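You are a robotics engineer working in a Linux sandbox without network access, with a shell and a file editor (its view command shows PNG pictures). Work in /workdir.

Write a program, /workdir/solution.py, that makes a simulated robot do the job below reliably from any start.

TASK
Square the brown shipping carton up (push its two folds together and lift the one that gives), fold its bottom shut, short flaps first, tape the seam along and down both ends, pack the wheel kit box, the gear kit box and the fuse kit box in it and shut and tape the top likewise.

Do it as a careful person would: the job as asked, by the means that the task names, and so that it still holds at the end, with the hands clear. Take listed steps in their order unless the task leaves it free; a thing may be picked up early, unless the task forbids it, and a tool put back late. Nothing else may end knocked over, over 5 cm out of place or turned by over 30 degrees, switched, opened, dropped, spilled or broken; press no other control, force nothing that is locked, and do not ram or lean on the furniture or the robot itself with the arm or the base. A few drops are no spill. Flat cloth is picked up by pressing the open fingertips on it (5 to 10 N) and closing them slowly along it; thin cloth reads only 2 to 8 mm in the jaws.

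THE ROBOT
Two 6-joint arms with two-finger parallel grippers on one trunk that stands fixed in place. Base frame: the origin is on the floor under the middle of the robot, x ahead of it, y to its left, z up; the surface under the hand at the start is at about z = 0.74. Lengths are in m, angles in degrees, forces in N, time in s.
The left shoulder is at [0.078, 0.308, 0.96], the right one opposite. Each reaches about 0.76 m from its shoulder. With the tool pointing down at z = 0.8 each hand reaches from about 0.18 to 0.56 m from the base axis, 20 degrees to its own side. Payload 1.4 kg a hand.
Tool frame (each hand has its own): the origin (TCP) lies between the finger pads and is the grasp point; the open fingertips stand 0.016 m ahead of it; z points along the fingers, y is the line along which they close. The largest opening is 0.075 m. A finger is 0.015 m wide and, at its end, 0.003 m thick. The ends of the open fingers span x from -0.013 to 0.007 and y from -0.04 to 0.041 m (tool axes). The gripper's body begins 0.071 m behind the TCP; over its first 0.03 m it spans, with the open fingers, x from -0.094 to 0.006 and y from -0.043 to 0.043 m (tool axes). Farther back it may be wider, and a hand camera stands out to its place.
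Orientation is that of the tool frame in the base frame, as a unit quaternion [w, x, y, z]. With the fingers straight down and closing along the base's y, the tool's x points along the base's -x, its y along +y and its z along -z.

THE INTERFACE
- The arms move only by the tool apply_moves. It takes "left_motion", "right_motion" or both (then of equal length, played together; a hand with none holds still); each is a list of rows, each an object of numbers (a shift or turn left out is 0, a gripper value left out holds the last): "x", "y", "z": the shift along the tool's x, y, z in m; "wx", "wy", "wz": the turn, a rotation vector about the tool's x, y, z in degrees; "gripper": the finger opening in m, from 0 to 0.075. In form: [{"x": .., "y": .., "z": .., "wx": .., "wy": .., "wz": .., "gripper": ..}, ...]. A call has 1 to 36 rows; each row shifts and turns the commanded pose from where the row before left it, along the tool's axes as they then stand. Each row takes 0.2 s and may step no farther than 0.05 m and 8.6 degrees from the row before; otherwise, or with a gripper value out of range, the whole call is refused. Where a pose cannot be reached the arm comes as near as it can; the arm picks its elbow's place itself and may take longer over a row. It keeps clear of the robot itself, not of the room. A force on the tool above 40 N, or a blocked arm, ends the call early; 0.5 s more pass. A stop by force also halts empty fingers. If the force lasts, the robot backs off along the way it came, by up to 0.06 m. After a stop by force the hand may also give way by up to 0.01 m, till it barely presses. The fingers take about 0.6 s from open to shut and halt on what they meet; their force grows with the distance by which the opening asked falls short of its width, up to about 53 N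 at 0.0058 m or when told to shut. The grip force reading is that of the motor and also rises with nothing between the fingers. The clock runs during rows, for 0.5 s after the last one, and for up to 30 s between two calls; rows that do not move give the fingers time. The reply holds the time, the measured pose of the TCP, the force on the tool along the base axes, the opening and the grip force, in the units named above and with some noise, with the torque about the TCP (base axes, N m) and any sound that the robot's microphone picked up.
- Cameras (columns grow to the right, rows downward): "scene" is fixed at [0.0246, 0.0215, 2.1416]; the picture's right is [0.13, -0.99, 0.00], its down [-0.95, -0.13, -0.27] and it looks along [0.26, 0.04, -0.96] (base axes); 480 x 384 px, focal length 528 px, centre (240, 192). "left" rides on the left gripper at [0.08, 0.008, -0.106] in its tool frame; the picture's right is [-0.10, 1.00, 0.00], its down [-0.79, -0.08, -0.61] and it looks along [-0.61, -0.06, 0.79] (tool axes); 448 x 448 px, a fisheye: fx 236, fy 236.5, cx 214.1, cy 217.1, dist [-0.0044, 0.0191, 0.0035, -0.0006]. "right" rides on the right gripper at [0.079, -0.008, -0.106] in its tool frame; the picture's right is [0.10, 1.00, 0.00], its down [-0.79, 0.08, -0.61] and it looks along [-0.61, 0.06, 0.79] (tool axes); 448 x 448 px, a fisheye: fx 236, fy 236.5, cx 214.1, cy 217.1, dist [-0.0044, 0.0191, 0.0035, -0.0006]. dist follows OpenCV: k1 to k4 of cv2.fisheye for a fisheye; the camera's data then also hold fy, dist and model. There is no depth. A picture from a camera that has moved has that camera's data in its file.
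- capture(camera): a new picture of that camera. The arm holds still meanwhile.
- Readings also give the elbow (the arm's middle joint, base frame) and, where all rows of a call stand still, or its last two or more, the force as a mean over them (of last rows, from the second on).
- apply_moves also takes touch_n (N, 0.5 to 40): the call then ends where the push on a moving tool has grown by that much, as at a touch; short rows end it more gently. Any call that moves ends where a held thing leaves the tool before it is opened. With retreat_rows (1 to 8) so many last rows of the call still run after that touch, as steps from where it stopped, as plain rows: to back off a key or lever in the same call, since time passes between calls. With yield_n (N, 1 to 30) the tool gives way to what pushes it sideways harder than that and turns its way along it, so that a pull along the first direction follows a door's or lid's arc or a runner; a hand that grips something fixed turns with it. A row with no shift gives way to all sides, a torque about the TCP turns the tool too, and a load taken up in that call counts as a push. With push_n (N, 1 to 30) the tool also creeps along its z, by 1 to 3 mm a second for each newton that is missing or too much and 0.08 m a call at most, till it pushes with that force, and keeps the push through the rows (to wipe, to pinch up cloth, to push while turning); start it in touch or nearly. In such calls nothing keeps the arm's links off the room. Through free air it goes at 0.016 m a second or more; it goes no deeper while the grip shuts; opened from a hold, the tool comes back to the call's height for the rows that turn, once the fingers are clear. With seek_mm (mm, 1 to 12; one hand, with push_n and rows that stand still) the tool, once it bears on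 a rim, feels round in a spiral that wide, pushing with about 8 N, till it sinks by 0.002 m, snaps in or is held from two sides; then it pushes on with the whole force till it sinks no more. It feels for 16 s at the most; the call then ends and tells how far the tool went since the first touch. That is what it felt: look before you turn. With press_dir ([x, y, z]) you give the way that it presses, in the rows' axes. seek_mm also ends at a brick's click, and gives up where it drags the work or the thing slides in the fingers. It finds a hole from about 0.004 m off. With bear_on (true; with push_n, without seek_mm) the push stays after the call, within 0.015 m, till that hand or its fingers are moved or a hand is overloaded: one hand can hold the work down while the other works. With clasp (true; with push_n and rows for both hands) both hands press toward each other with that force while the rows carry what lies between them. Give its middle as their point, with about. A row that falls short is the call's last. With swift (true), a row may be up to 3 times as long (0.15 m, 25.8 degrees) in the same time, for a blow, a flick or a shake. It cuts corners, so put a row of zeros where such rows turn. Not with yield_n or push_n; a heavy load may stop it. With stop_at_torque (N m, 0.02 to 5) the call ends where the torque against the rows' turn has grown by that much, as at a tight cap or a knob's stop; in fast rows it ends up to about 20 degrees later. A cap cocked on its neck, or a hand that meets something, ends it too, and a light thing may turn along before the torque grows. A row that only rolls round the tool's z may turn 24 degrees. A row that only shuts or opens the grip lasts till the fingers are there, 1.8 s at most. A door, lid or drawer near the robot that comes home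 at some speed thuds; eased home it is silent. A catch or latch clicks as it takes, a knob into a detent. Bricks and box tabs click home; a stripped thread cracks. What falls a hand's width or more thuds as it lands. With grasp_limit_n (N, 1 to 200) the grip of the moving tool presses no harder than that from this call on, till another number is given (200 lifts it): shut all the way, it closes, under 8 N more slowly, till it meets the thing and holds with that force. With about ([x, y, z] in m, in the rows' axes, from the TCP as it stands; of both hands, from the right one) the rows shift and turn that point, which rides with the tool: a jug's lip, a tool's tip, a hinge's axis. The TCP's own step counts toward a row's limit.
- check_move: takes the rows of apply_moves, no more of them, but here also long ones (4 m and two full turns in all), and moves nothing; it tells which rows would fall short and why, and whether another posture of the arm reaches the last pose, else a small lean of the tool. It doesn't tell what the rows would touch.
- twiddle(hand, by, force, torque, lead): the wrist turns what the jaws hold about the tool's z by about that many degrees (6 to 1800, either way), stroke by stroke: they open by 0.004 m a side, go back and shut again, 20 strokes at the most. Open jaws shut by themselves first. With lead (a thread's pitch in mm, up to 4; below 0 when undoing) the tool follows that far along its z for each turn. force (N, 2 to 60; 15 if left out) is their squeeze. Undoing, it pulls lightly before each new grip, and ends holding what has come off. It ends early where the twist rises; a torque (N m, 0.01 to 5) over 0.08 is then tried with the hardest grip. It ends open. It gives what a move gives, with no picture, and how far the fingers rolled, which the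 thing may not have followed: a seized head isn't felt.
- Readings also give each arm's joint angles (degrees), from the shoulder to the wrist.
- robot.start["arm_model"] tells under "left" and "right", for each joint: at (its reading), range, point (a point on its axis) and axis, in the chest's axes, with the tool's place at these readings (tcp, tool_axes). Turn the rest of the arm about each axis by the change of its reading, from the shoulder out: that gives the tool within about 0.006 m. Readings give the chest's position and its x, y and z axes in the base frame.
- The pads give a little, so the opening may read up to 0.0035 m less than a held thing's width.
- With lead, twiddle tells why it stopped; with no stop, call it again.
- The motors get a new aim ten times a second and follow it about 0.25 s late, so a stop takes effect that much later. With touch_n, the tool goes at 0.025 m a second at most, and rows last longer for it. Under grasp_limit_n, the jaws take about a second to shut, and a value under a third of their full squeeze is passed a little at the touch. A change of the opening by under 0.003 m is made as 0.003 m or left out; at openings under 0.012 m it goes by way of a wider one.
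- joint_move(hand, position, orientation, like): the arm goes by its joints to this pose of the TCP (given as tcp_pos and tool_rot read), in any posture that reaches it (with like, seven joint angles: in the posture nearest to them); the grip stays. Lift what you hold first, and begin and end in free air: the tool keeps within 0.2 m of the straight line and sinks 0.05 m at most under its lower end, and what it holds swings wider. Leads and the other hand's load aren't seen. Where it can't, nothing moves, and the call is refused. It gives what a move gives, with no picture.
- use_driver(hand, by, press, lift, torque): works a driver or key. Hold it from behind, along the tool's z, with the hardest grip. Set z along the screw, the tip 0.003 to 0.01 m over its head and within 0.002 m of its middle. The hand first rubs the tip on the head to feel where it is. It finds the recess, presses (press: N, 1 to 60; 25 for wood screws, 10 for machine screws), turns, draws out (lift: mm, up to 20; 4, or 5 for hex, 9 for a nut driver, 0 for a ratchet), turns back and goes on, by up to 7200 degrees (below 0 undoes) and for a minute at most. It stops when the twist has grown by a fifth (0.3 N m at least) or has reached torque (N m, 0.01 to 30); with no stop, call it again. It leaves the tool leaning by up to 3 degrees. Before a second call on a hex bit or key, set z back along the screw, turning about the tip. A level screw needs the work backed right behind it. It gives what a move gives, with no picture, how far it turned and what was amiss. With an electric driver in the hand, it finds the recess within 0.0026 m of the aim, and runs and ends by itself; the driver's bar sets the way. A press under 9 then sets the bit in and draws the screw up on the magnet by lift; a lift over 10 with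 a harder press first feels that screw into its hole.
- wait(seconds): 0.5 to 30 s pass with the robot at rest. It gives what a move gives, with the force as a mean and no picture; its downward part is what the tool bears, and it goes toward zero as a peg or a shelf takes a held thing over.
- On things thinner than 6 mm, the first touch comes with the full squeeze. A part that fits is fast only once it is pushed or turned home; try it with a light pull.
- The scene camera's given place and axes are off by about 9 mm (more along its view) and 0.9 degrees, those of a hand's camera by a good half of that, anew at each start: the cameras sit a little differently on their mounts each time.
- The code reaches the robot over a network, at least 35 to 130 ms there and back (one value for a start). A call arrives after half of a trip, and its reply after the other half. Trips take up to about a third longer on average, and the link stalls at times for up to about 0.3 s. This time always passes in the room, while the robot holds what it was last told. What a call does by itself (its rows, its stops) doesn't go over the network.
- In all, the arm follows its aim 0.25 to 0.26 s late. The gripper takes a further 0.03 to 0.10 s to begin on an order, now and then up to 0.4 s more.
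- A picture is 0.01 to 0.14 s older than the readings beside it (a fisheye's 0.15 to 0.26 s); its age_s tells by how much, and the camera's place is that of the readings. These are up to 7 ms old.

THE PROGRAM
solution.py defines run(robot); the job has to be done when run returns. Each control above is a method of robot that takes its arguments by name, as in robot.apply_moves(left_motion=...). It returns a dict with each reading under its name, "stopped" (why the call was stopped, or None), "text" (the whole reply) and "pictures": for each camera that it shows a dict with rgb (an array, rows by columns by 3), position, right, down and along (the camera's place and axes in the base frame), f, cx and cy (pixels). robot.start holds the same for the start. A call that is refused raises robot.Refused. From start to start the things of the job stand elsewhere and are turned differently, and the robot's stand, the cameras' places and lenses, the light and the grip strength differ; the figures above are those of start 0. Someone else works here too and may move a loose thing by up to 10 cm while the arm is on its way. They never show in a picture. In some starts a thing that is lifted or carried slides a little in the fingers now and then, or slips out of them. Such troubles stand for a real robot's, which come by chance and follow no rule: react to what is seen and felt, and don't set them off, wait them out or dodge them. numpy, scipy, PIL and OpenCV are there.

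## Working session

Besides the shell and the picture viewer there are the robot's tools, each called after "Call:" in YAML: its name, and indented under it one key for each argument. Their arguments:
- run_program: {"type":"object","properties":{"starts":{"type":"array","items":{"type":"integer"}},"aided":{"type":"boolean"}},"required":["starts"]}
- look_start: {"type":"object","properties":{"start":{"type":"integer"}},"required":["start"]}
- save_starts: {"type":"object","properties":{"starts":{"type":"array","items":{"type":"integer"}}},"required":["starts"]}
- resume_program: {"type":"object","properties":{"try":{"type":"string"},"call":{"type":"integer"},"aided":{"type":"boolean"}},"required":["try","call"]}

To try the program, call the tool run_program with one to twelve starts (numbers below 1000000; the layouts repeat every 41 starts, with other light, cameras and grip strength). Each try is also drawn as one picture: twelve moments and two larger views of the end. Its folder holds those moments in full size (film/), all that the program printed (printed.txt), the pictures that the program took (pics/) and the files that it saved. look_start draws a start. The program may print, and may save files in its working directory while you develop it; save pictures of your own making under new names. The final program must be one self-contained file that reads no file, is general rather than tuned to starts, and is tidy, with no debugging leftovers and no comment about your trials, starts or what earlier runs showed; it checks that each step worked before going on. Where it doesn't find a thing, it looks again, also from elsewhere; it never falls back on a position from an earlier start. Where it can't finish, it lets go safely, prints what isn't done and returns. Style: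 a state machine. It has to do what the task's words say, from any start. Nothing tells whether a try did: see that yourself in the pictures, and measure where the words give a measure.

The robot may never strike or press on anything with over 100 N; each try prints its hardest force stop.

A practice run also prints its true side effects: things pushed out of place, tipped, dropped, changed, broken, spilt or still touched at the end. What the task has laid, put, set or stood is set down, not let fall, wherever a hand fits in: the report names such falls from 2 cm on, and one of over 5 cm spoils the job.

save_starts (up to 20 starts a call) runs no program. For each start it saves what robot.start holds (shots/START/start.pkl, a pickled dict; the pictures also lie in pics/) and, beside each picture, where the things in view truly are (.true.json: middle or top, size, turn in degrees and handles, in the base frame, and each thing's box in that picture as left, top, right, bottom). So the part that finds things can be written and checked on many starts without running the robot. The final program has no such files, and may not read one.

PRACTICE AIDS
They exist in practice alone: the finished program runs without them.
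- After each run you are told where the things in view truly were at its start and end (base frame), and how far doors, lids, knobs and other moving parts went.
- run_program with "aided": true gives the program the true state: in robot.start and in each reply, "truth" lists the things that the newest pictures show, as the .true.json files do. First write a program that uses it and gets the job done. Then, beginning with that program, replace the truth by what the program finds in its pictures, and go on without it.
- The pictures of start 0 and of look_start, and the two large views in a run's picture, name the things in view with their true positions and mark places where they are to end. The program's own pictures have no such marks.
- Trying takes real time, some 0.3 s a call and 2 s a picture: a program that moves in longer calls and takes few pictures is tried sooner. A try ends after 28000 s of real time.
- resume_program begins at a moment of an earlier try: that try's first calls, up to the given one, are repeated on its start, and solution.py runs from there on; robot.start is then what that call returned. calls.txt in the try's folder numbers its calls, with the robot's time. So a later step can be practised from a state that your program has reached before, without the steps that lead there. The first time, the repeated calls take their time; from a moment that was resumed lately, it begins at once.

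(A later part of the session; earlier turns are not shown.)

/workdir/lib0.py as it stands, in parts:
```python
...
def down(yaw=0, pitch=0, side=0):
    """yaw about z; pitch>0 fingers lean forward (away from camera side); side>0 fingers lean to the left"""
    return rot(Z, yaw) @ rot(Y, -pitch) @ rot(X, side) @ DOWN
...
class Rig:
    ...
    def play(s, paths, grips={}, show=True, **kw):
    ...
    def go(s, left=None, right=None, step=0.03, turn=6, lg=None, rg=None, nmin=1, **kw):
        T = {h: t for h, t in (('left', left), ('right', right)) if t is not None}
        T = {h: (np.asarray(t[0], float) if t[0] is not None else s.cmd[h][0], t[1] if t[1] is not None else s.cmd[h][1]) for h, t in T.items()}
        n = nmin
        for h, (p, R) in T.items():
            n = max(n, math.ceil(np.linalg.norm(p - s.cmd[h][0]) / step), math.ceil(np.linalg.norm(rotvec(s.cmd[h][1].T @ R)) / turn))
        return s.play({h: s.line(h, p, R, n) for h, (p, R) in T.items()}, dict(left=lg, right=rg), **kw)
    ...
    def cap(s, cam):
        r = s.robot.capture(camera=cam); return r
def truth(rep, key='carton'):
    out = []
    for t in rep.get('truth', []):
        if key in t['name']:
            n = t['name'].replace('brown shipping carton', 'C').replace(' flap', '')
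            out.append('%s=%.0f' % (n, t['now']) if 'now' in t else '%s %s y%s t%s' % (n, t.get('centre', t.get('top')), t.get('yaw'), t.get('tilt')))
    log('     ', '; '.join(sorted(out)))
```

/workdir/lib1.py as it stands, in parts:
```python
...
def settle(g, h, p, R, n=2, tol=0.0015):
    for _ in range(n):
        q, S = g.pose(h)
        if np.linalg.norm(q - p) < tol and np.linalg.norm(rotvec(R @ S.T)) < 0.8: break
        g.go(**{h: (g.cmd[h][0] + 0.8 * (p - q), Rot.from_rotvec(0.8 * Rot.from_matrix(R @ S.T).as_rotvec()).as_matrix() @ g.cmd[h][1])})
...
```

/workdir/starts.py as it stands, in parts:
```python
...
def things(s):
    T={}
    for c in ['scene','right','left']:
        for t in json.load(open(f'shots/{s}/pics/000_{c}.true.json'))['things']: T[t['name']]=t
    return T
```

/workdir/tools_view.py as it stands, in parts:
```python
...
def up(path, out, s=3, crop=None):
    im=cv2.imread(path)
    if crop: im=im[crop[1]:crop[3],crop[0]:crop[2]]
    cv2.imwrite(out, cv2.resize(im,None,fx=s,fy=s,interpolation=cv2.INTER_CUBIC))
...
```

View /workdir/v/a.png

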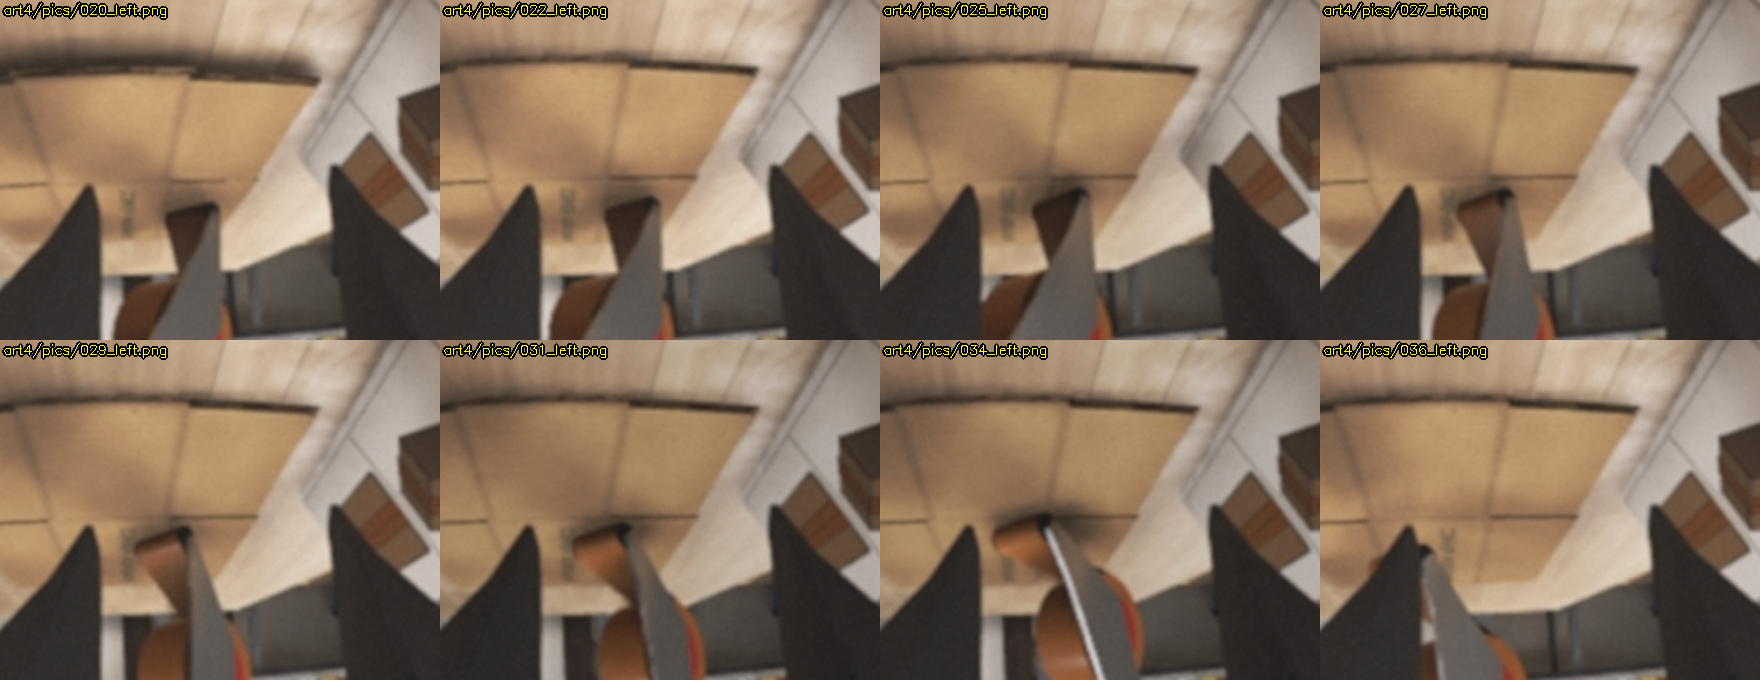

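```bash
cd /workdir && cat lib0.py && cat kin.py && cat lib1.py && cat build.sh && cat exp/e8.py
```

```text
import numpy as np, cv2, math
from scipy.spatial.transform import Rotation as Rot

def unit(v):
    v = np.asarray(v, float); return v / np.linalg.norm(v)
def rot(axis, deg):
    return Rot.from_rotvec(unit(axis) * math.radians(deg)).as_matrix()
def quat_mat(q):
    return Rot.from_quat([q[1], q[2], q[3], q[0]]).as_matrix()
def mat_quat(R):
    x, y, z, w = Rot.from_matrix(R).as_quat(); return [float(w), float(x), float(y), float(z)]
def rotvec(R):
    return np.degrees(Rot.from_matrix(R).as_rotvec())
X, Y, Z = np.eye(3)
DOWN = np.array([[-1., 0, 0], [0, 1, 0], [0, 0, -1]])
def frame(z, x):
    z = unit(z); x = unit(np.asarray(x, float) - z * np.dot(x, z)); return np.column_stack([x, np.cross(z, x), z])
def down(yaw=0, pitch=0, side=0):
    """yaw about z; pitch>0 fingers lean forward (away from camera side); side>0 fingers lean to the left"""
    return rot(Z, yaw) @ rot(Y, -pitch) @ rot(X, side) @ DOWN
def f3(v): return '[' + ' '.join('%.4f' % a for a in v) + ']'
def f1(v): return '[' + ' '.join('%.1f' % a for a in v) + ']'

import json
_LOG = []
def log(*a):
    if not _LOG: _LOG.append(open('log.txt', 'w'))
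    print(*a, file=_LOG[0], flush=True)
class Rig:
    def __init__(s, robot):
        s.robot = robot; s.last = robot.start; s.cmd = {}
        for h in ('left', 'right'): s.cmd[h] = s.pose(h)
    def pose(s, h):
        return np.array(s.last[h + '_tcp_pos'], float), quat_mat(s.last[h + '_tool_rot'])
    def force(s, h): return np.array(s.last[h + '_force'], float)
    def rows(s, h, path, grip=None):
        p, R = s.cmd[h]; out = []
        for q, S in path:
            d = R.T @ (q - p); w = rotvec(R.T @ S)
            r = dict(x=float(d[0]), y=float(d[1]), z=float(d[2]), wx=float(w[0]), wy=float(w[1]), wz=float(w[2]))
            if grip is not None: r['gripper'] = float(grip)
            out.append(r); p, R = q, S
        return out
    def line(s, h, p, R, n):
        p0, R0 = s.cmd[h]; w = Rot.from_matrix(R0.T @ R).as_rotvec()
        return [(p0 + (np.asarray(p) - p0) * k / n, R0 @ Rot.from_rotvec(w * k / n).as_matrix()) for k in range(1, n + 1)]
    def play(s, paths, grips={}, show=True, **kw):
        n = len(next(iter(paths.values())))
        for i in range(0, n, 36):
            args = {h + '_motion': s.rows(h, pa[i:i + 36], grips.get(h)) for h, pa in paths.items()}
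            s.last = s.robot.apply_moves(**args, **kw)
            for h, pa in paths.items(): s.cmd[h] = pa[i:i + 36][-1]
            if show: s.show(paths.keys())
            extra = [l for l in s.last['text'].split('\n') if not l.startswith(('time', 'left_', 'right_', 'chest', 'left joints', 'right joints'))]
            if extra: log('   >>', extra)
            if s.last['stopped']:
                for h in paths: s.cmd[h] = s.pose(h)
                return False
        return True
    def go(s, left=None, right=None, step=0.03, turn=6, lg=None, rg=None, nmin=1, **kw):
        T = {h: t for h, t in (('left', left), ('right', right)) if t is not None}
        T = {h: (np.asarray(t[0], float) if t[0] is not None else s.cmd[h][0], t[1] if t[1] is not None else s.cmd[h][1]) for h, t in T.items()}
        n = nmin
        for h, (p, R) in T.items():
            n = max(n, math.ceil(np.linalg.norm(p - s.cmd[h][0]) / step), math.ceil(np.linalg.norm(rotvec(s.cmd[h][1].T @ R)) / turn))
        return s.play({h: s.line(h, p, R, n) for h, (p, R) in T.items()}, dict(left=lg, right=rg), **kw)
    def grip(s, h, w, **kw):
        s.last = s.robot.apply_moves(**{h + '_motion': [dict(gripper=w)]}, **kw); s.show([h])
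    def show(s, hands):
        for h in hands:
            p, R = s.pose(h)
            open('data.jsonl', 'a').write(json.dumps(dict(h=h, t=s.last['time'], cp=s.cmd[h][0].tolist(), cR=s.cmd[h][1].tolist(), q=s.last[h + '_joint angles'], F=s.last[h + '_force'], T=s.last[h + '_ft_torque'])) + '\n')
            log('t%.1f %s p%s e%s er%s F%s T%s g%.4f/%.0f q%s %s' % (s.last['time'], h[0], f3(p), f1((p - s.cmd[h][0]) * 1000), f1(rotvec(R @ s.cmd[h][1].T)), f1(s.force(h)), s.last[h + '_ft_torque'], s.last[h + '_grip_width'], s.last[h + '_grasp_force'], [int(round(a)) for i, a in enumerate(s.last[h + '_joint angles']) if i != 2], s.last['stopped'] or ''))
    def cap(s, cam):
        r = s.robot.capture(camera=cam); return r
def truth(rep, key='carton'):
    out = []
    for t in rep.get('truth', []):
        if key in t['name']:
            n = t['name'].replace('brown shipping carton', 'C').replace(' flap', '')
            out.append('%s=%.0f' % (n, t['now']) if 'now' in t else '%s %s y%s t%s' % (n, t.get('centre', t.get('top')), t.get('yaw'), t.get('tilt')))
    log('     ', '; '.join(sorted(out)))
from lib0 import *
LIM = np.array([[-148, 148], [-88, 118], [28, 175], [-88, 88], [2, 178], [-118, 118.]])
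L1, L2, BEND, L3, L4, OFF = 0.264, 0.25224, 13.76, 0.0738, 0.1667, 0.044
def fk_all(h, q):
    sg = 1 if h == 'right' else -1
    R = rot(Z, sg * q[0]); p0 = np.array([0.06, -0.3 * sg, 0.96]) + R @ (0.02 * X)
    R = R @ rot(Y, q[1]); p1 = p0 + R @ (L1 * Z)
    R = R @ rot(Y, q[2]); p2 = p1 + R @ rot(Y, -BEND) @ (L2 * Z)
    R = R @ rot(Y, q[3]); p3 = p2 + R @ (L3 * Z); R4 = R
    R = R @ rot(X, sg * (q[4] - 90)) @ rot(Z, sg * q[5]); p4 = p3 + R @ np.array([OFF, 0, L4])
    return [p0, p1, p2, p3, p4], R, R4
def fk(h, q):
    P, R, _ = fk_all(h, q); return P[-1], R
def ik(h, p, R):
    """returns q, margin (deg; negative if out of range)"""
    sg = 1 if h == 'right' else -1
    w = np.asarray(p) - R @ np.array([OFF, 0, L4]) - np.array([0.06, -0.3 * sg, 0.96])
    yaw = math.degrees(math.atan2(w[1], w[0]))
    pit, a, b = Rot.from_matrix(rot(Z, -yaw) @ R).as_euler('YXZ', degrees=True)
    if pit < -30: pit += 360
    u = math.hypot(w[0], w[1]) - 0.02 - L3 * math.sin(math.radians(pit)); v = w[2] - L3 * math.cos(math.radians(pit))
    d = math.hypot(u, v); c = (d * d - L1 * L1 - L2 * L2) / (2 * L1 * L2)
    e = math.acos(max(-1, min(1, c)))
    q2 = math.degrees(math.atan2(u, v) - math.atan2(L2 * math.sin(e), L1 + L2 * math.cos(e)))
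    q3 = math.degrees(e) + BEND
    q = np.array([sg * yaw, q2, q3, pit - q2 - q3, 90 + sg * a, sg * b])
    m = min((q - LIM[:, 0]).min(), (LIM[:, 1] - q).min(), (L1 + L2 - d) * 1000)
    return q, m
def jac(h, q):
    sg = 1 if h == 'right' else -1
    P, R, R4 = fk_all(h, q); ay = rot(Z, sg * q[0]) @ Y
    A = [sg * Z, ay, ay, ay, sg * R4[:, 0], sg * R[:, 2]]
    O = [np.array([0.06, -0.3 * sg, 0.96]), P[0], P[1], P[2], P[3], P[3]]
    return np.array([np.r_[np.cross(a, P[4] - o), a] for a, o in zip(A, O)]).T
if __name__ == '__main__':
    import pickle
    for s in [0, 4, 7, 16]:
        st = pickle.load(open(f'shots/{s}/start.pkl', 'rb'))
        for h in ('left', 'right'):
            q = np.delete(st[h + '_joint angles'], 2); p, R = fk(h, q)
            print(f1((p - st[h + '_tcp_pos']) * 1000), f1(rotvec(R.T @ quat_mat(st[h + '_tool_rot']))), f1(ik(h, st[h + '_tcp_pos'], quat_mat(st[h + '_tool_rot']))[0] - q))
    p, R = fk('right', [-29, 65, 28, 64, 79, -28]); print(p)
    print(ik('right', [0.48, -0.55, 0.88], down(0)))
def find(rep, name):
    for t in rep.get('truth', []):
        if t['name'] == name: return t
def settle(g, h, p, R, n=2, tol=0.0015):
    for _ in range(n):
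        q, S = g.pose(h)
        if np.linalg.norm(q - p) < tol and np.linalg.norm(rotvec(R @ S.T)) < 0.8: break
        g.go(**{h: (g.cmd[h][0] + 0.8 * (p - q), Rot.from_rotvec(0.8 * Rot.from_matrix(R @ S.T).as_rotvec()).as_matrix() @ g.cmd[h][1])})
def jgo(g, h, p, R, step=0.04, turn=7, grip=None):
    """joint-space interpolation"""
    q0, _ = ik(h, *g.cmd[h]); q1, m = ik(h, p, R)
    if m < 0: log('!! out of range', h, f1(q1), m)
    n = 1
    while True:
        path = [fk(h, q0 + (q1 - q0) * k / n) for k in range(1, n)] + [(np.asarray(p, float), R)]
        pp = [g.cmd[h]] + path
        if all(np.linalg.norm(a[0] - b[0]) <= step and np.linalg.norm(rotvec(a[1].T @ b[1])) <= turn for a, b in zip(pp, pp[1:])): break
        n += 1
    return g.play({h: path}, {h: grip})
CAM = {'left': (np.array([0.08, 0.008, -0.106]), np.array([-0.61, -0.06, 0.79])), 'right': (np.array([0.079, -0.008, -0.106]), np.array([-0.61, 0.06, 0.79]))}
def aim(h, target, dist, R, uv=(0, -0.45)):
    """TCP place so that the camera sees target at distance dist, uv radians off its axis"""
    c, a = CAM[h]; dn = np.array([-0.79, 0.0, -0.61]); rt = np.cross(dn, a)
    d = unit(a + math.tan(uv[0]) * rt + math.tan(uv[1]) * dn)
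    return np.asarray(target) - R @ (c + d * dist)
def gun_pose(roller, pull, elev, grip=(0.2125, -0.0335, 0.0), pitch=0, flip=False):
    u = rot(Z, pull) @ X; e = math.radians(elev)
    xg = -math.cos(e) * u - math.sin(e) * Z; yg = -math.sin(e) * u + math.cos(e) * Z
    G = np.column_stack([xg, yg, np.cross(xg, yg)])
    return np.asarray(roller, float) - G @ np.array(grip), G @ (down(180, -pitch) if flip else down(0, pitch))
def gun_path(g, h, keys, pull, gp, step=0.01, turn=4, **kw):
    """keys: list of (roller, elev); first is the present one"""
    path = []
    for (r0, e0), (r1, e1) in zip(keys, keys[1:]):
        n = max(1, math.ceil(np.linalg.norm(r1 - r0) / step), math.ceil(abs(e1 - e0) / turn))
        path += [gun_pose(r0 + (r1 - r0) * k / n, pull, e0 + (e1 - e0) * k / n, *gp) for k in range(1, n + 1)]
    m = min(ik(h, *p)[1] for p in path)
    if m < 0: log('!! margin', m)
    return g.play({h: path}, **kw)
KP = np.array([70, 68, 65, 13, 12, 10.])
def ff(h, p, R, loads):
    """command pose which settles at (p, R) under loads [(point, force on the tool)]"""
    q, m = ik(h, p, R); w = np.zeros(6)
    for pt, f in loads: w += np.r_[f, np.cross(pt - p, f)]
    return fk(h, q - np.degrees(jac(h, q).T @ w / KP))
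def gun_cmd(h, roller, pull, elev, gp, force, roll=0):
    p, R = gun_pose(roller, pull, elev, *gp)
    u = rot(Z, pull) @ X; S = rot(u, roll); p = roller + S @ (p - roller); R = S @ R
    com, _ = gun_pose(roller, pull, elev, (0.125, -0.05, 0))
    return ff(h, p, R, [(com, np.array([0, 0, -4.3])), (roller, np.asarray(force, float))])
def gun_keys(g, h, keys, pull, gp, step=0.01, turn=4, **kw):
    """keys: list of (roller, elev, force, roll); first is the present one"""
    path = []
    for a, b in zip(keys, keys[1:]):
        n = max(1, math.ceil(np.linalg.norm(b[0] - a[0]) / step), math.ceil(abs(b[1] - a[1]) / turn), math.ceil(np.linalg.norm(b[2] - a[2]) / 1.5))
        for k in range(1, n + 1):
            r, e, f, ro = [x + (y - x) * k / n for x, y in zip(a, b)]
            path.append(gun_cmd(h, r, pull, e, gp, f, ro))
    m = min(ik(h, *p)[1] for p in path)
    if m < 0: log('!! margin', m)
    return g.play({h: path}, **kw)
#!/bin/bash
# usage: build.sh exp/file.py
(cat lib0.py; sed -e '/^from lib0/d' -e '/^if __name__/,$d' kin.py; cat lib1.py; cat "$@") > solution.py
python3 -c "import ast;ast.parse(open('solution.py').read())"; date
def run(robot):
    g = Rig(robot)
    g.cmd['right'] = (np.array([0.493, -0.562, 0.769]) + rot(Z, 19) @ np.array([-0.05, -0.017, 0]) + 0.13 * Z, rot(Z, 19) @ down(180, -20))
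    pull = 135; u = rot(Z, pull) @ X; C = np.array([0.54, -0.28, 0.765]); gp = ((0.19, -0.0335, 0), 20, True); O = 0 * Z; F = 8 * Z
    jgo(g, 'right', *gun_cmd('right', C - 0.07 * u + 0.05 * Z, pull, 45, gp, O))
    g.go(left=([0.54, -0.02, 0.85], down(-75, 35)))
    K = [(C - 0.07 * u + 0.05 * Z, 45, O, 0), (C - 0.07 * u, 45, F, 0), (C - 0.05 * u, 45, F, 4), (C - 0.03 * u, 45, F, 8), (C - 0.01 * u, 65, F, 4), (C + 0.01 * u, 85, F, 4), (C + 0.03 * u, 105, F, 4), (C + 0.05 * u, 120, F, 4), (C + 0.06 * u + 0.04 * Z, 90, O, 0)]
    for a, b in zip(K, K[1:]):
        if not gun_keys(g, 'right', [a, b], pull, gp): break
        truth(g.cap('left'), 'tape')
    g.cap('scene')
```

```bash
cd /workdir && cat starts.py camlib.py tools_view.py last.sh; ls; ls runs; ls shots/4 shots/4/pics; cat shots/4/pics/*scene*.true.json | head -150
```

```text
import json
def things(s):
    T={}
    for c in ['scene','right','left']:
        for t in json.load(open(f'shots/{s}/pics/000_{c}.true.json'))['things']: T[t['name']]=t
    return T
import numpy as np, json, cv2
from scipy.spatial.transform import Rotation as Rot
def load(path):
    c=json.load(open(path.replace('.png','.json')))
    for k in ('position','right','down','along','dist'):
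        if k in c: c[k]=np.array(c[k])
    c['rgb']=cv2.imread(path)[:,:,::-1].copy()
    return c
def axes(c): return np.column_stack([c['right'],c['down'],c['along']])
def project(c,P,R=None,t=None):
    R=axes(c) if R is None else R; t=c['position'] if t is None else t
    q=(np.asarray(P,float)-t)@R
    if c.get('model')=='fisheye':
        r=np.hypot(q[...,0],q[...,1]); th=np.arctan2(r,q[...,2]); k=c['dist']
        d=th*(1+k[0]*th**2+k[1]*th**4+k[2]*th**6+k[3]*th**8)/np.maximum(r,1e-9)
        return np.stack([c['cx']+c['f']*q[...,0]*d,c['cy']+c['fy']*q[...,1]*d],-1)
    return np.stack([c['cx']+c['f']*q[...,0]/q[...,2],c['cy']+c['f']*q[...,1]/q[...,2]],-1)
def ray(c,uv,R=None):
    R=axes(c) if R is None else R
    uv=np.asarray(uv,float); x=(uv[...,0]-c['cx'])/c['f']; y=(uv[...,1]-c['cy'])/c.get('fy',c['f'])
    if c.get('model')=='fisheye':
        d=np.hypot(x,y); th=d.copy(); k=c['dist']
        for _ in range(12): th=d/(1+k[0]*th**2+k[1]*th**4+k[2]*th**6+k[3]*th**8)
        s=np.sin(th)/np.maximum(d,1e-9); v=np.stack([x*s,y*s,np.cos(th)],-1)
    else:
        v=np.stack([x,y,np.ones_like(x)],-1); v/=np.linalg.norm(v,axis=-1,keepdims=True)
    return v@R.T
def onplane(c,uv,z,R=None,t=None):
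    t=c['position'] if t is None else t
    v=ray(c,uv,R); return t+v*((z-t[2])/v[...,2])[...,None]
def topview(c,z,x0,x1,y0,y1,res=0.001,R=None,t=None,gridstep=0.05,label=True):
    xs=np.arange(x1,x0,-res); ys=np.arange(y1,y0,-res)
    P=np.stack(list(np.meshgrid(xs,ys,indexing='ij'))+[np.full((len(xs),len(ys)),z)],-1)
    uv=project(c,P,R,t).astype(np.float32)
    im=cv2.remap(c['rgb'][:,:,::-1],uv[...,0],uv[...,1],cv2.INTER_CUBIC)
    if gridstep:
        for x in np.arange(np.ceil(x0/gridstep)*gridstep,x1,gridstep):
            for y in np.arange(np.ceil(y0/gridstep)*gridstep,y1,gridstep):
                cv2.drawMarker(im,(int(round((y1-y)/res)),int(round((x1-x)/res))),(255,0,0),cv2.MARKER_CROSS,5,1)
            cv2.putText(im,'%.2f'%x,(0,int((x1-x)/res)+4),0,0.35,(0,255,255),1)
        for y in np.arange(np.ceil(y0/gridstep)*gridstep,y1,gridstep):
            cv2.putText(im,'%.2f'%y,(int((y1-y)/res)-14,10),0,0.35,(0,255,255),1)
    return im
import sys, cv2, numpy as np
def up(path, out, s=3, crop=None):
    im=cv2.imread(path)
    if crop: im=im[crop[1]:crop[3],crop[0]:crop[2]]
    cv2.imwrite(out, cv2.resize(im,None,fx=s,fy=s,interpolation=cv2.INTER_CUBIC))
def grid(paths,out,cols=3,s=1.0,crop=None,labels=None):
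    ims=[]
    for i,p in enumerate(paths):
        im=cv2.imread(p) if isinstance(p,str) else p
        if crop: im=im[crop[1]:crop[3],crop[0]:crop[2]]
        im=cv2.resize(im,None,fx=s,fy=s,interpolation=cv2.INTER_CUBIC if s>1 else cv2.INTER_AREA)
        l=labels[i] if labels else (p[-22:] if isinstance(p,str) else str(i))
        cv2.putText(im,str(l),(3,14),0,0.45,(0,0,0),3);cv2.putText(im,str(l),(3,14),0,0.45,(0,255,255),1)
        ims.append(im)
    h=max(i.shape[0] for i in ims); w=max(i.shape[1] for i in ims)
    rows=(len(ims)+cols-1)//cols
    G=np.zeros((rows*h,cols*w,3),np.uint8)
    for i,im in enumerate(ims):
        r,c=divmod(i,cols); G[r*h:r*h+im.shape[0],c*w:c*w+im.shape[1]]=im
    cv2.imwrite(out,G)
#!/bin/bash
ls -d /workdir/runs/* | sort -V | tail -1
build.sh
camlib.py
exp
kin.py
last.sh
lib0.py
lib1.py
pics
runs
shots
solution.py
start0
starts.py
t_camerr.py
t_scan.py
t_stiff.py
t_table.py
tools_view.py
v
004_start4
005_start4
006_start4
007_start4
008_start4
009_start4
010_start4
011_start4
012_start4
shots/4:
pics
start.pkl

shots/4/pics:
000_left.json
000_left.png
000_left.true.json
000_right.json
000_right.png
000_right.true.json
000_scene.json
000_scene.png
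000_scene.true.json
{"time_s": 0.0, "things": [{"name": "brown shipping carton", "centre": [0.508, -0.215, 0.742], "size": [0.22, 0.101, 0.004], "yaw": -91.0, "tilt": 0, "foot_top_z": [0.74, 0.743]}, {"name": "wheel kit box", "centre": [0.475, 0.135, 0.765], "size": [0.09, 0.055, 0.034], "yaw": -90.0, "tilt": 0, "foot_top_z": [0.748, 0.782], "box": [185, 115, 223, 152]}, {"name": "brown shipping carton inside", "top": [0.463, -0.215, 0.818], "size": [0.208, 0.138], "yaw": -91.0}, {"name": "gear kit box", "centre": [0.567, 0.135, 0.768], "size": [0.095, 0.052, 0.04], "yaw": -90.0, "tilt": 0, "foot_top_z": [0.748, 0.788], "box": [207, 92, 245, 130]}, {"name": "fuse kit box", "centre": [0.387, 0.135, 0.762], "size": [0.075, 0.045, 0.028], "yaw": -90.0, "tilt": 0, "foot_top_z": [0.748, 0.776], "box": [167, 141, 199, 172]}, {"name": "oak board", "centre": [0.4, 0.39, 0.865], "size": [0.2, 0.13, 0.03], "yaw": -90.0, "tilt": 0, "foot_top_z": [0.85, 0.88], "box": [68, 40, 157, 121]}, {"name": "battery lead", "centre": [0.494, 0.573, 0.854], "size": [0.134, 0.013, 0.008], "yaw": -90.0, "tilt": 0, "foot_top_z": [0.85, 0.858]}, {"name": "battery lead", "centre": [0.53, 0.573, 0.854], "size": [0.134, 0.013, 0.008], "yaw": -90.0, "tilt": 0, "foot_top_z": [0.85, 0.858], "box": [83, 0, 119, 29]}, {"name": "sanding block", "centre": [0.56, 0.35, 0.865], "size": [0.11, 0.062, 0.03], "yaw": -90.0, "tilt": 0, "foot_top_z": [0.85, 0.88], "box": [142, 29, 187, 71]}, {"name": "brown shipping carton left bottom flap", "centre": [0.423, -0.179, 0.748], "handles": [[0.393, -0.203, 0.749]], "moves": "turns", "axis": [-0.01, -1.0, 0.03], "pivot": [0.461, -0.179, 0.748], "now": 0.0, "shut_open": [90.0, 0.0], "box": [268, 205, 307, 248]}, {"name": "brown shipping carton front bottom flap", "centre":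 [0.419, -0.214, 0.742], "handles": [[0.389, -0.178, 0.742]], "moves": "turns", "axis": [0.01, 1.0, 0.0], "pivot": [0.457, -0.215, 0.742], "now": 0.0, "shut_open": [90.0, 0.0], "box": [271, 229, 309, 267]}, {"name": "brown shipping carton left wall", "centre": [0.508, -0.18, 0.748], "moves": "turns", "axis": [-1.0, 0.01, 0.0], "pivot": [0.507, -0.255, 0.749], "now": 2.0, "shut_open": [90.0, 0.0], "box": [277, 169, 330, 228]}, {"name": "brown shipping carton back bottom flap", "centre": [0.417, -0.364, 0.751], "handles": [[0.387, -0.399, 0.751]], "moves": "turns", "axis": [-0.01, -1.0, 0.0], "pivot": [0.455, -0.364, 0.751], "now": 0.0, "shut_open": [90.0, 0.0], "box": [290, 230, 372, 305]}, {"name": "heat gun switch", "centre": [0.71, 0.53, 0.9], "handles": [[0.701, 0.53, 0.903]], "moves": "turns", "axis": [0.0, -1.0, 0.0], "pivot": [0.71, 0.53, 0.898], "now": -7.0, "shut_open": [-7.0, 7.0]}, {"name": "wax tin", "centre": [0.7, 0.34, 0.862], "size": [0.089, 0.089, 0.024], "yaw": -90.0, "tilt": 0, "foot_top_z": [0.85, 0.874], "box": [185, 3, 219, 36]}, {"name": "brown shipping carton back wall", "centre": [0.506, -0.365, 0.751], "moves": "turns", "axis": [-1.0, 0.01, 0.0], "pivot": [0.505, -0.475, 0.749], "now": 178.0, "shut_open": [90.0, 0.0], "box": [307, 202, 397, 284]}]}
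```

```bash
cd /workdir && python3 -c "
from starts import *
T=things(4)
for k,v in T.items():
    if 'carton' in k or 'tape' in k: print(v)
from tools_view import *
up('shots/4/pics/000_scene.png','v/a.png',2.5)
"; cat runs/012_start4/printed.txt | head -40
```

```text
{'name': 'brown shipping carton', 'centre': [0.508, -0.215, 0.742], 'size': [0.22, 0.101, 0.004], 'yaw': -91.0, 'tilt': 0, 'foot_top_z': [0.74, 0.743], 'box': [-16, 208, 6, 240]}
{'name': 'brown shipping carton inside', 'top': [0.463, -0.215, 0.818], 'size': [0.208, 0.138], 'yaw': -91.0}
{'name': 'brown shipping carton left bottom flap', 'centre': [0.423, -0.179, 0.748], 'handles': [[0.393, -0.203, 0.749]], 'moves': 'turns', 'axis': [-0.01, -1.0, 0.03], 'pivot': [0.461, -0.179, 0.748], 'now': 0.0, 'shut_open': [90.0, 0.0], 'box': [-56, 182, -14, 216]}
{'name': 'brown shipping carton front bottom flap', 'centre': [0.419, -0.214, 0.742], 'handles': [[0.389, -0.178, 0.742]], 'moves': 'turns', 'axis': [0.01, 1.0, 0.0], 'pivot': [0.457, -0.215, 0.742], 'now': 0.0, 'shut_open': [90.0, 0.0], 'box': [-62, 180, -13, 211]}
{'name': 'brown shipping carton left wall', 'centre': [0.508, -0.18, 0.748], 'moves': 'turns', 'axis': [-1.0, 0.01, 0.0], 'pivot': [0.507, -0.255, 0.749], 'now': 2.0, 'shut_open': [90.0, 0.0], 'box': [-41, 210, 5, 243]}
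{'name': 'brown shipping carton back bottom flap', 'centre': [0.417, -0.364, 0.751], 'handles': [[0.387, -0.399, 0.751]], 'moves': 'turns', 'axis': [-0.01, -1.0, 0.0], 'pivot': [0.455, -0.364, 0.751], 'now': 0.0, 'shut_open': [90.0, 0.0], 'box': [-62, 190, -41, 218]}
{'name': 'brown shipping carton back wall', 'centre': [0.506, -0.365, 0.751], 'moves': 'turns', 'axis': [-1.0, 0.01, 0.0], 'pivot': [0.505, -0.475, 0.749], 'now': 178.0, 'shut_open': [90.0, 0.0], 'box': [-62, 214, -22, 245]}
```

View /workdir/v/a.png

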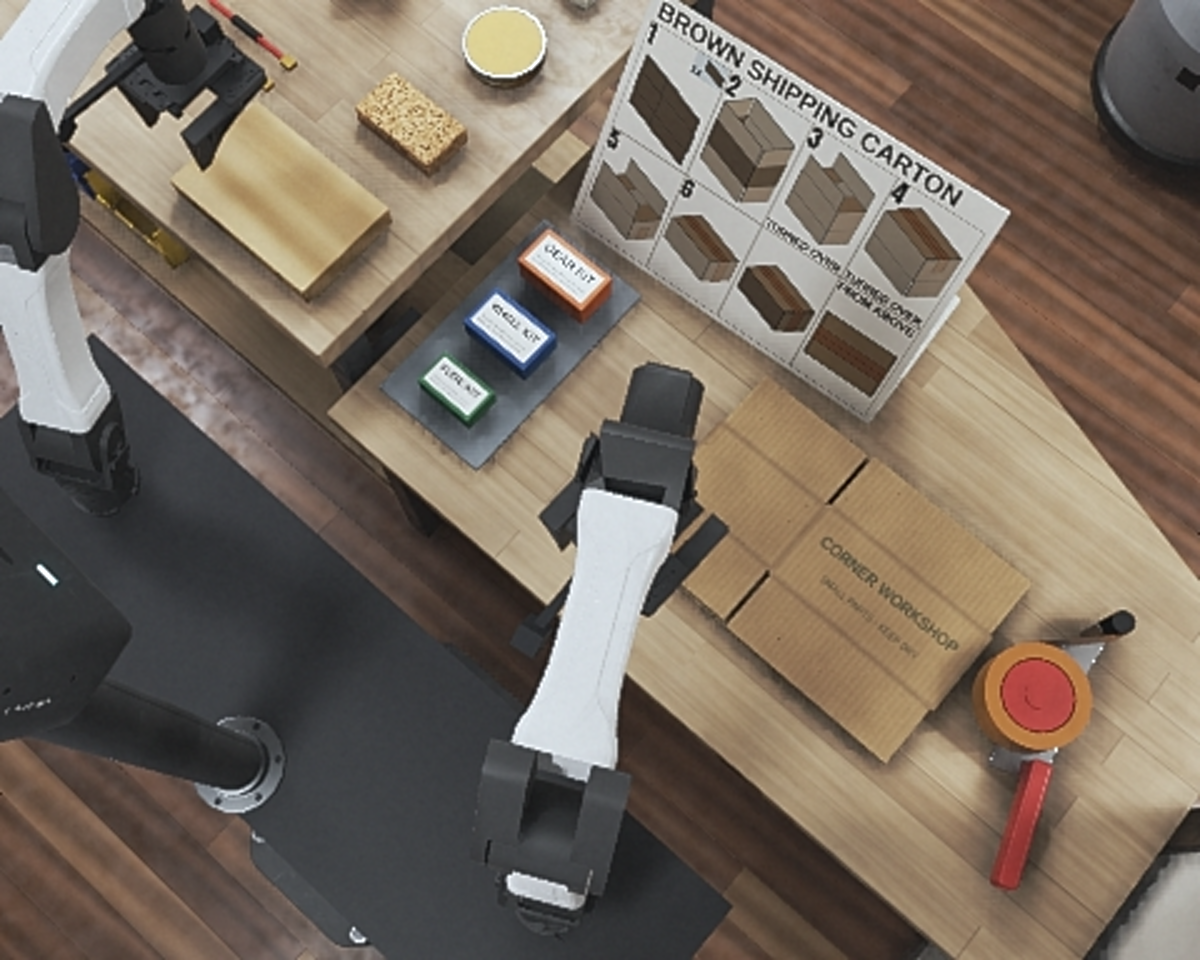

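```bash
cd /workdir && python3 -c "
from starts import *
import numpy as np
for s in range(41):
    T=things(s)
    w=T.get('wheel kit box'); c=T.get('brown shipping carton'); g=[v for k,v in T.items() if 'tape' in k]
    print(s, w and w['centre'][:2], c and (c['centre'][:2], c['yaw']), [(x['name'],x['centre'][:2],x.get('yaw')) for x in g])
"; cat runs/012_start4/calls.txt | head -30; ls runs/012_start4
```

```text
0 [0.425, 0.135] ([0.444, -0.206], -105.0) []
1 [0.425, 0.185] ([0.371, -0.18], -62.0) []
2 [0.525, 0.085] ([0.503, -0.281], -78.0) []
3 [0.475, 0.185] ([0.446, -0.193], -76.0) []
4 [0.475, 0.135] ([0.508, -0.215], -91.0) []
5 [0.475, 0.235] ([0.512, -0.101], -81.0) []
6 [0.375, 0.235] ([0.35, -0.13], -76.0) []
7 [0.425, 0.235] ([0.381, -0.137], -95.0) []
8 [0.525, 0.235] ([0.517, -0.105], -82.0) []
9 [0.425, 0.185] ([0.402, -0.155], -96.0) []
10 [0.475, 0.285] ([0.517, -0.09], -79.0) []
11 [0.475, 0.135] ([0.438, -0.206], -85.0) []
12 [0.425, 0.285] ([0.4, -0.076], -100.0) []
13 [0.525, 0.185] ([0.521, -0.167], -91.0) []
14 [0.475, 0.085] ([0.462, -0.256], -98.0) []
15 [0.525, 0.235] ([0.525, -0.11], -90.0) []
16 [0.425, 0.235] ([0.396, -0.136], -106.0) []
17 [0.475, 0.185] ([0.485, -0.179], -81.0) []
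18 [0.525, 0.185] ([0.523, -0.147], -87.0) []
19 [0.575, 0.135] ([0.541, -0.23], -100.0) []
20 [0.475, 0.185] ([0.486, -0.192], -89.0) []
21 [0.475, 0.285] ([0.473, -0.085], -76.0) []
22 [0.425, 0.235] ([0.397, -0.137], -76.0) []
23 [0.475, 0.085] ([0.435, -0.259], -73.0) []
24 [0.525, 0.135] ([0.527, -0.215], -96.0) []
25 [0.475, 0.185] ([0.421, -0.17], -84.0) []
26 [0.475, 0.135] ([0.49, -0.225], -76.0) []
27 [0.425, 0.285] ([0.396, -0.071], -87.0) []
28 [0.475, 0.085] None []
29 [0.475, 0.135] ([0.471, -0.208], -94.0) []
30 [0.475, 0.185] ([0.488, -0.156], -80.0) []
31 [0.425, 0.185] ([0.461, -0.184], -75.0) []
32 [0.425, 0.185] ([0.425, -0.16], -90.0) []
33 [0.525, 0.235] ([0.488, -0.14], -70.0) []
34 [0.525, 0.135] ([0.484, -0.206], -67.0) []
35 [0.425, 0.235] ([0.377, -0.128], -81.0) []
36 [0.475, 0.135] ([0.454, -0.232], -84.0) []
37 [0.475, 0.185] ([0.517, -0.184], -99.0) []
38 [0.475, 0.235] ([0.493, -0.099], -86.0) []
39 [0.375, 0.285] ([0.375, -0.06], -90.0) []
40 [0.375, 0.285] ([0.375, -0.06], -90.0) []
1 3.6 s apply_moves
2 9.2 s apply_moves
3 9.9 s apply_moves
4 10.7 s apply_moves
5 10.7 s capture
6 12.4 s apply_moves
7 13.2 s apply_moves
8 13.9 s apply_moves
9 15.1 s apply_moves
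10 17.2 s apply_moves
11 17.3 s capture
12 25.2 s apply_moves
13 27.2 s apply_moves
14 28.9 s apply_moves
15 28.9 s capture
16 29.9 s apply_moves
17 29.9 s capture
18 31.1 s apply_moves
19 31.1 s capture
20 32.7 s apply_moves
21 32.8 s capture
22 34.3 s apply_moves
23 34.4 s capture
24 35.9 s apply_moves
25 36.0 s capture
26 37.3 s apply_moves
27 37.4 s capture
28 39.5 s apply_moves
29 39.6 s capture
30 39.6 s capture
calls.txt
data.jsonl
film
film.png
log.txt
pics
printed.txt
solution.py
```

```bash
cd /workdir && cat > exp/e9.py <<'EOF'
def run(robot):
    g = Rig(robot)
    C = np.array([0.425, -0.16, 0.74])
    L = C + 0.11 * Y; H = C - 0.11 * Y; Rf = H - 0.15 * Y
    RL = down(0, 0, -35); RR = down(0, 0, 15)
    g.go(left=(L + 0.02 * Y + 0.08 * Z, RL), right=(Rf - 0.018 * Y + 0.08 * Z, RR), lg=0, rg=0)
    settle(g, 'left', L + 0.02 * Y + 0.04 * Z, RL); settle(g, 'right', Rf - 0.018 * Y + 0.04 * Z, RR)
    truth(g.cap('scene'))
    g.go(left=(g.cmd['left'][0] - 0.034 * Z, None), right=(g.cmd['right'][0] - 0.032 * Z, None), step=0.006)
    g.cap('right'); g.cap('left')
    g.go(left=(g.cmd['left'][0] - 0.018 * Y, None), right=(g.cmd['right'][0] + 0.022 * Y, None), step=0.006)
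    truth(g.cap('scene'))
    p0 = g.cmd['right'][0]
    for a0, a1 in [(0, 15), (15, 30), (30, 60), (60, 90)]:
        path = [(p0 + 0.15 * (1 - math.cos(math.radians(a))) * Y + 0.15 * math.sin(math.radians(a)) * Z + min(a, 10) * 0.0005 * Y, down(0, 0, 15 + a / 3)) for a in np.arange(a0 + 3, a1 + 1, 3)]
        g.play({'right': path})
        truth(g.cap('scene'))
    g.go(right=(g.cmd['right'][0] - 0.08 * Y, None), step=0.01)
    truth(g.cap('scene'))
    robot.wait(seconds=3)
    truth(g.cap('scene'))
EOF
./build.sh exp/e9.py; python3 -c "
from tools_view import *
up('shots/32/pics/000_scene.png','v/a.png',2)"
```

```text
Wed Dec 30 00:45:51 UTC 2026
```

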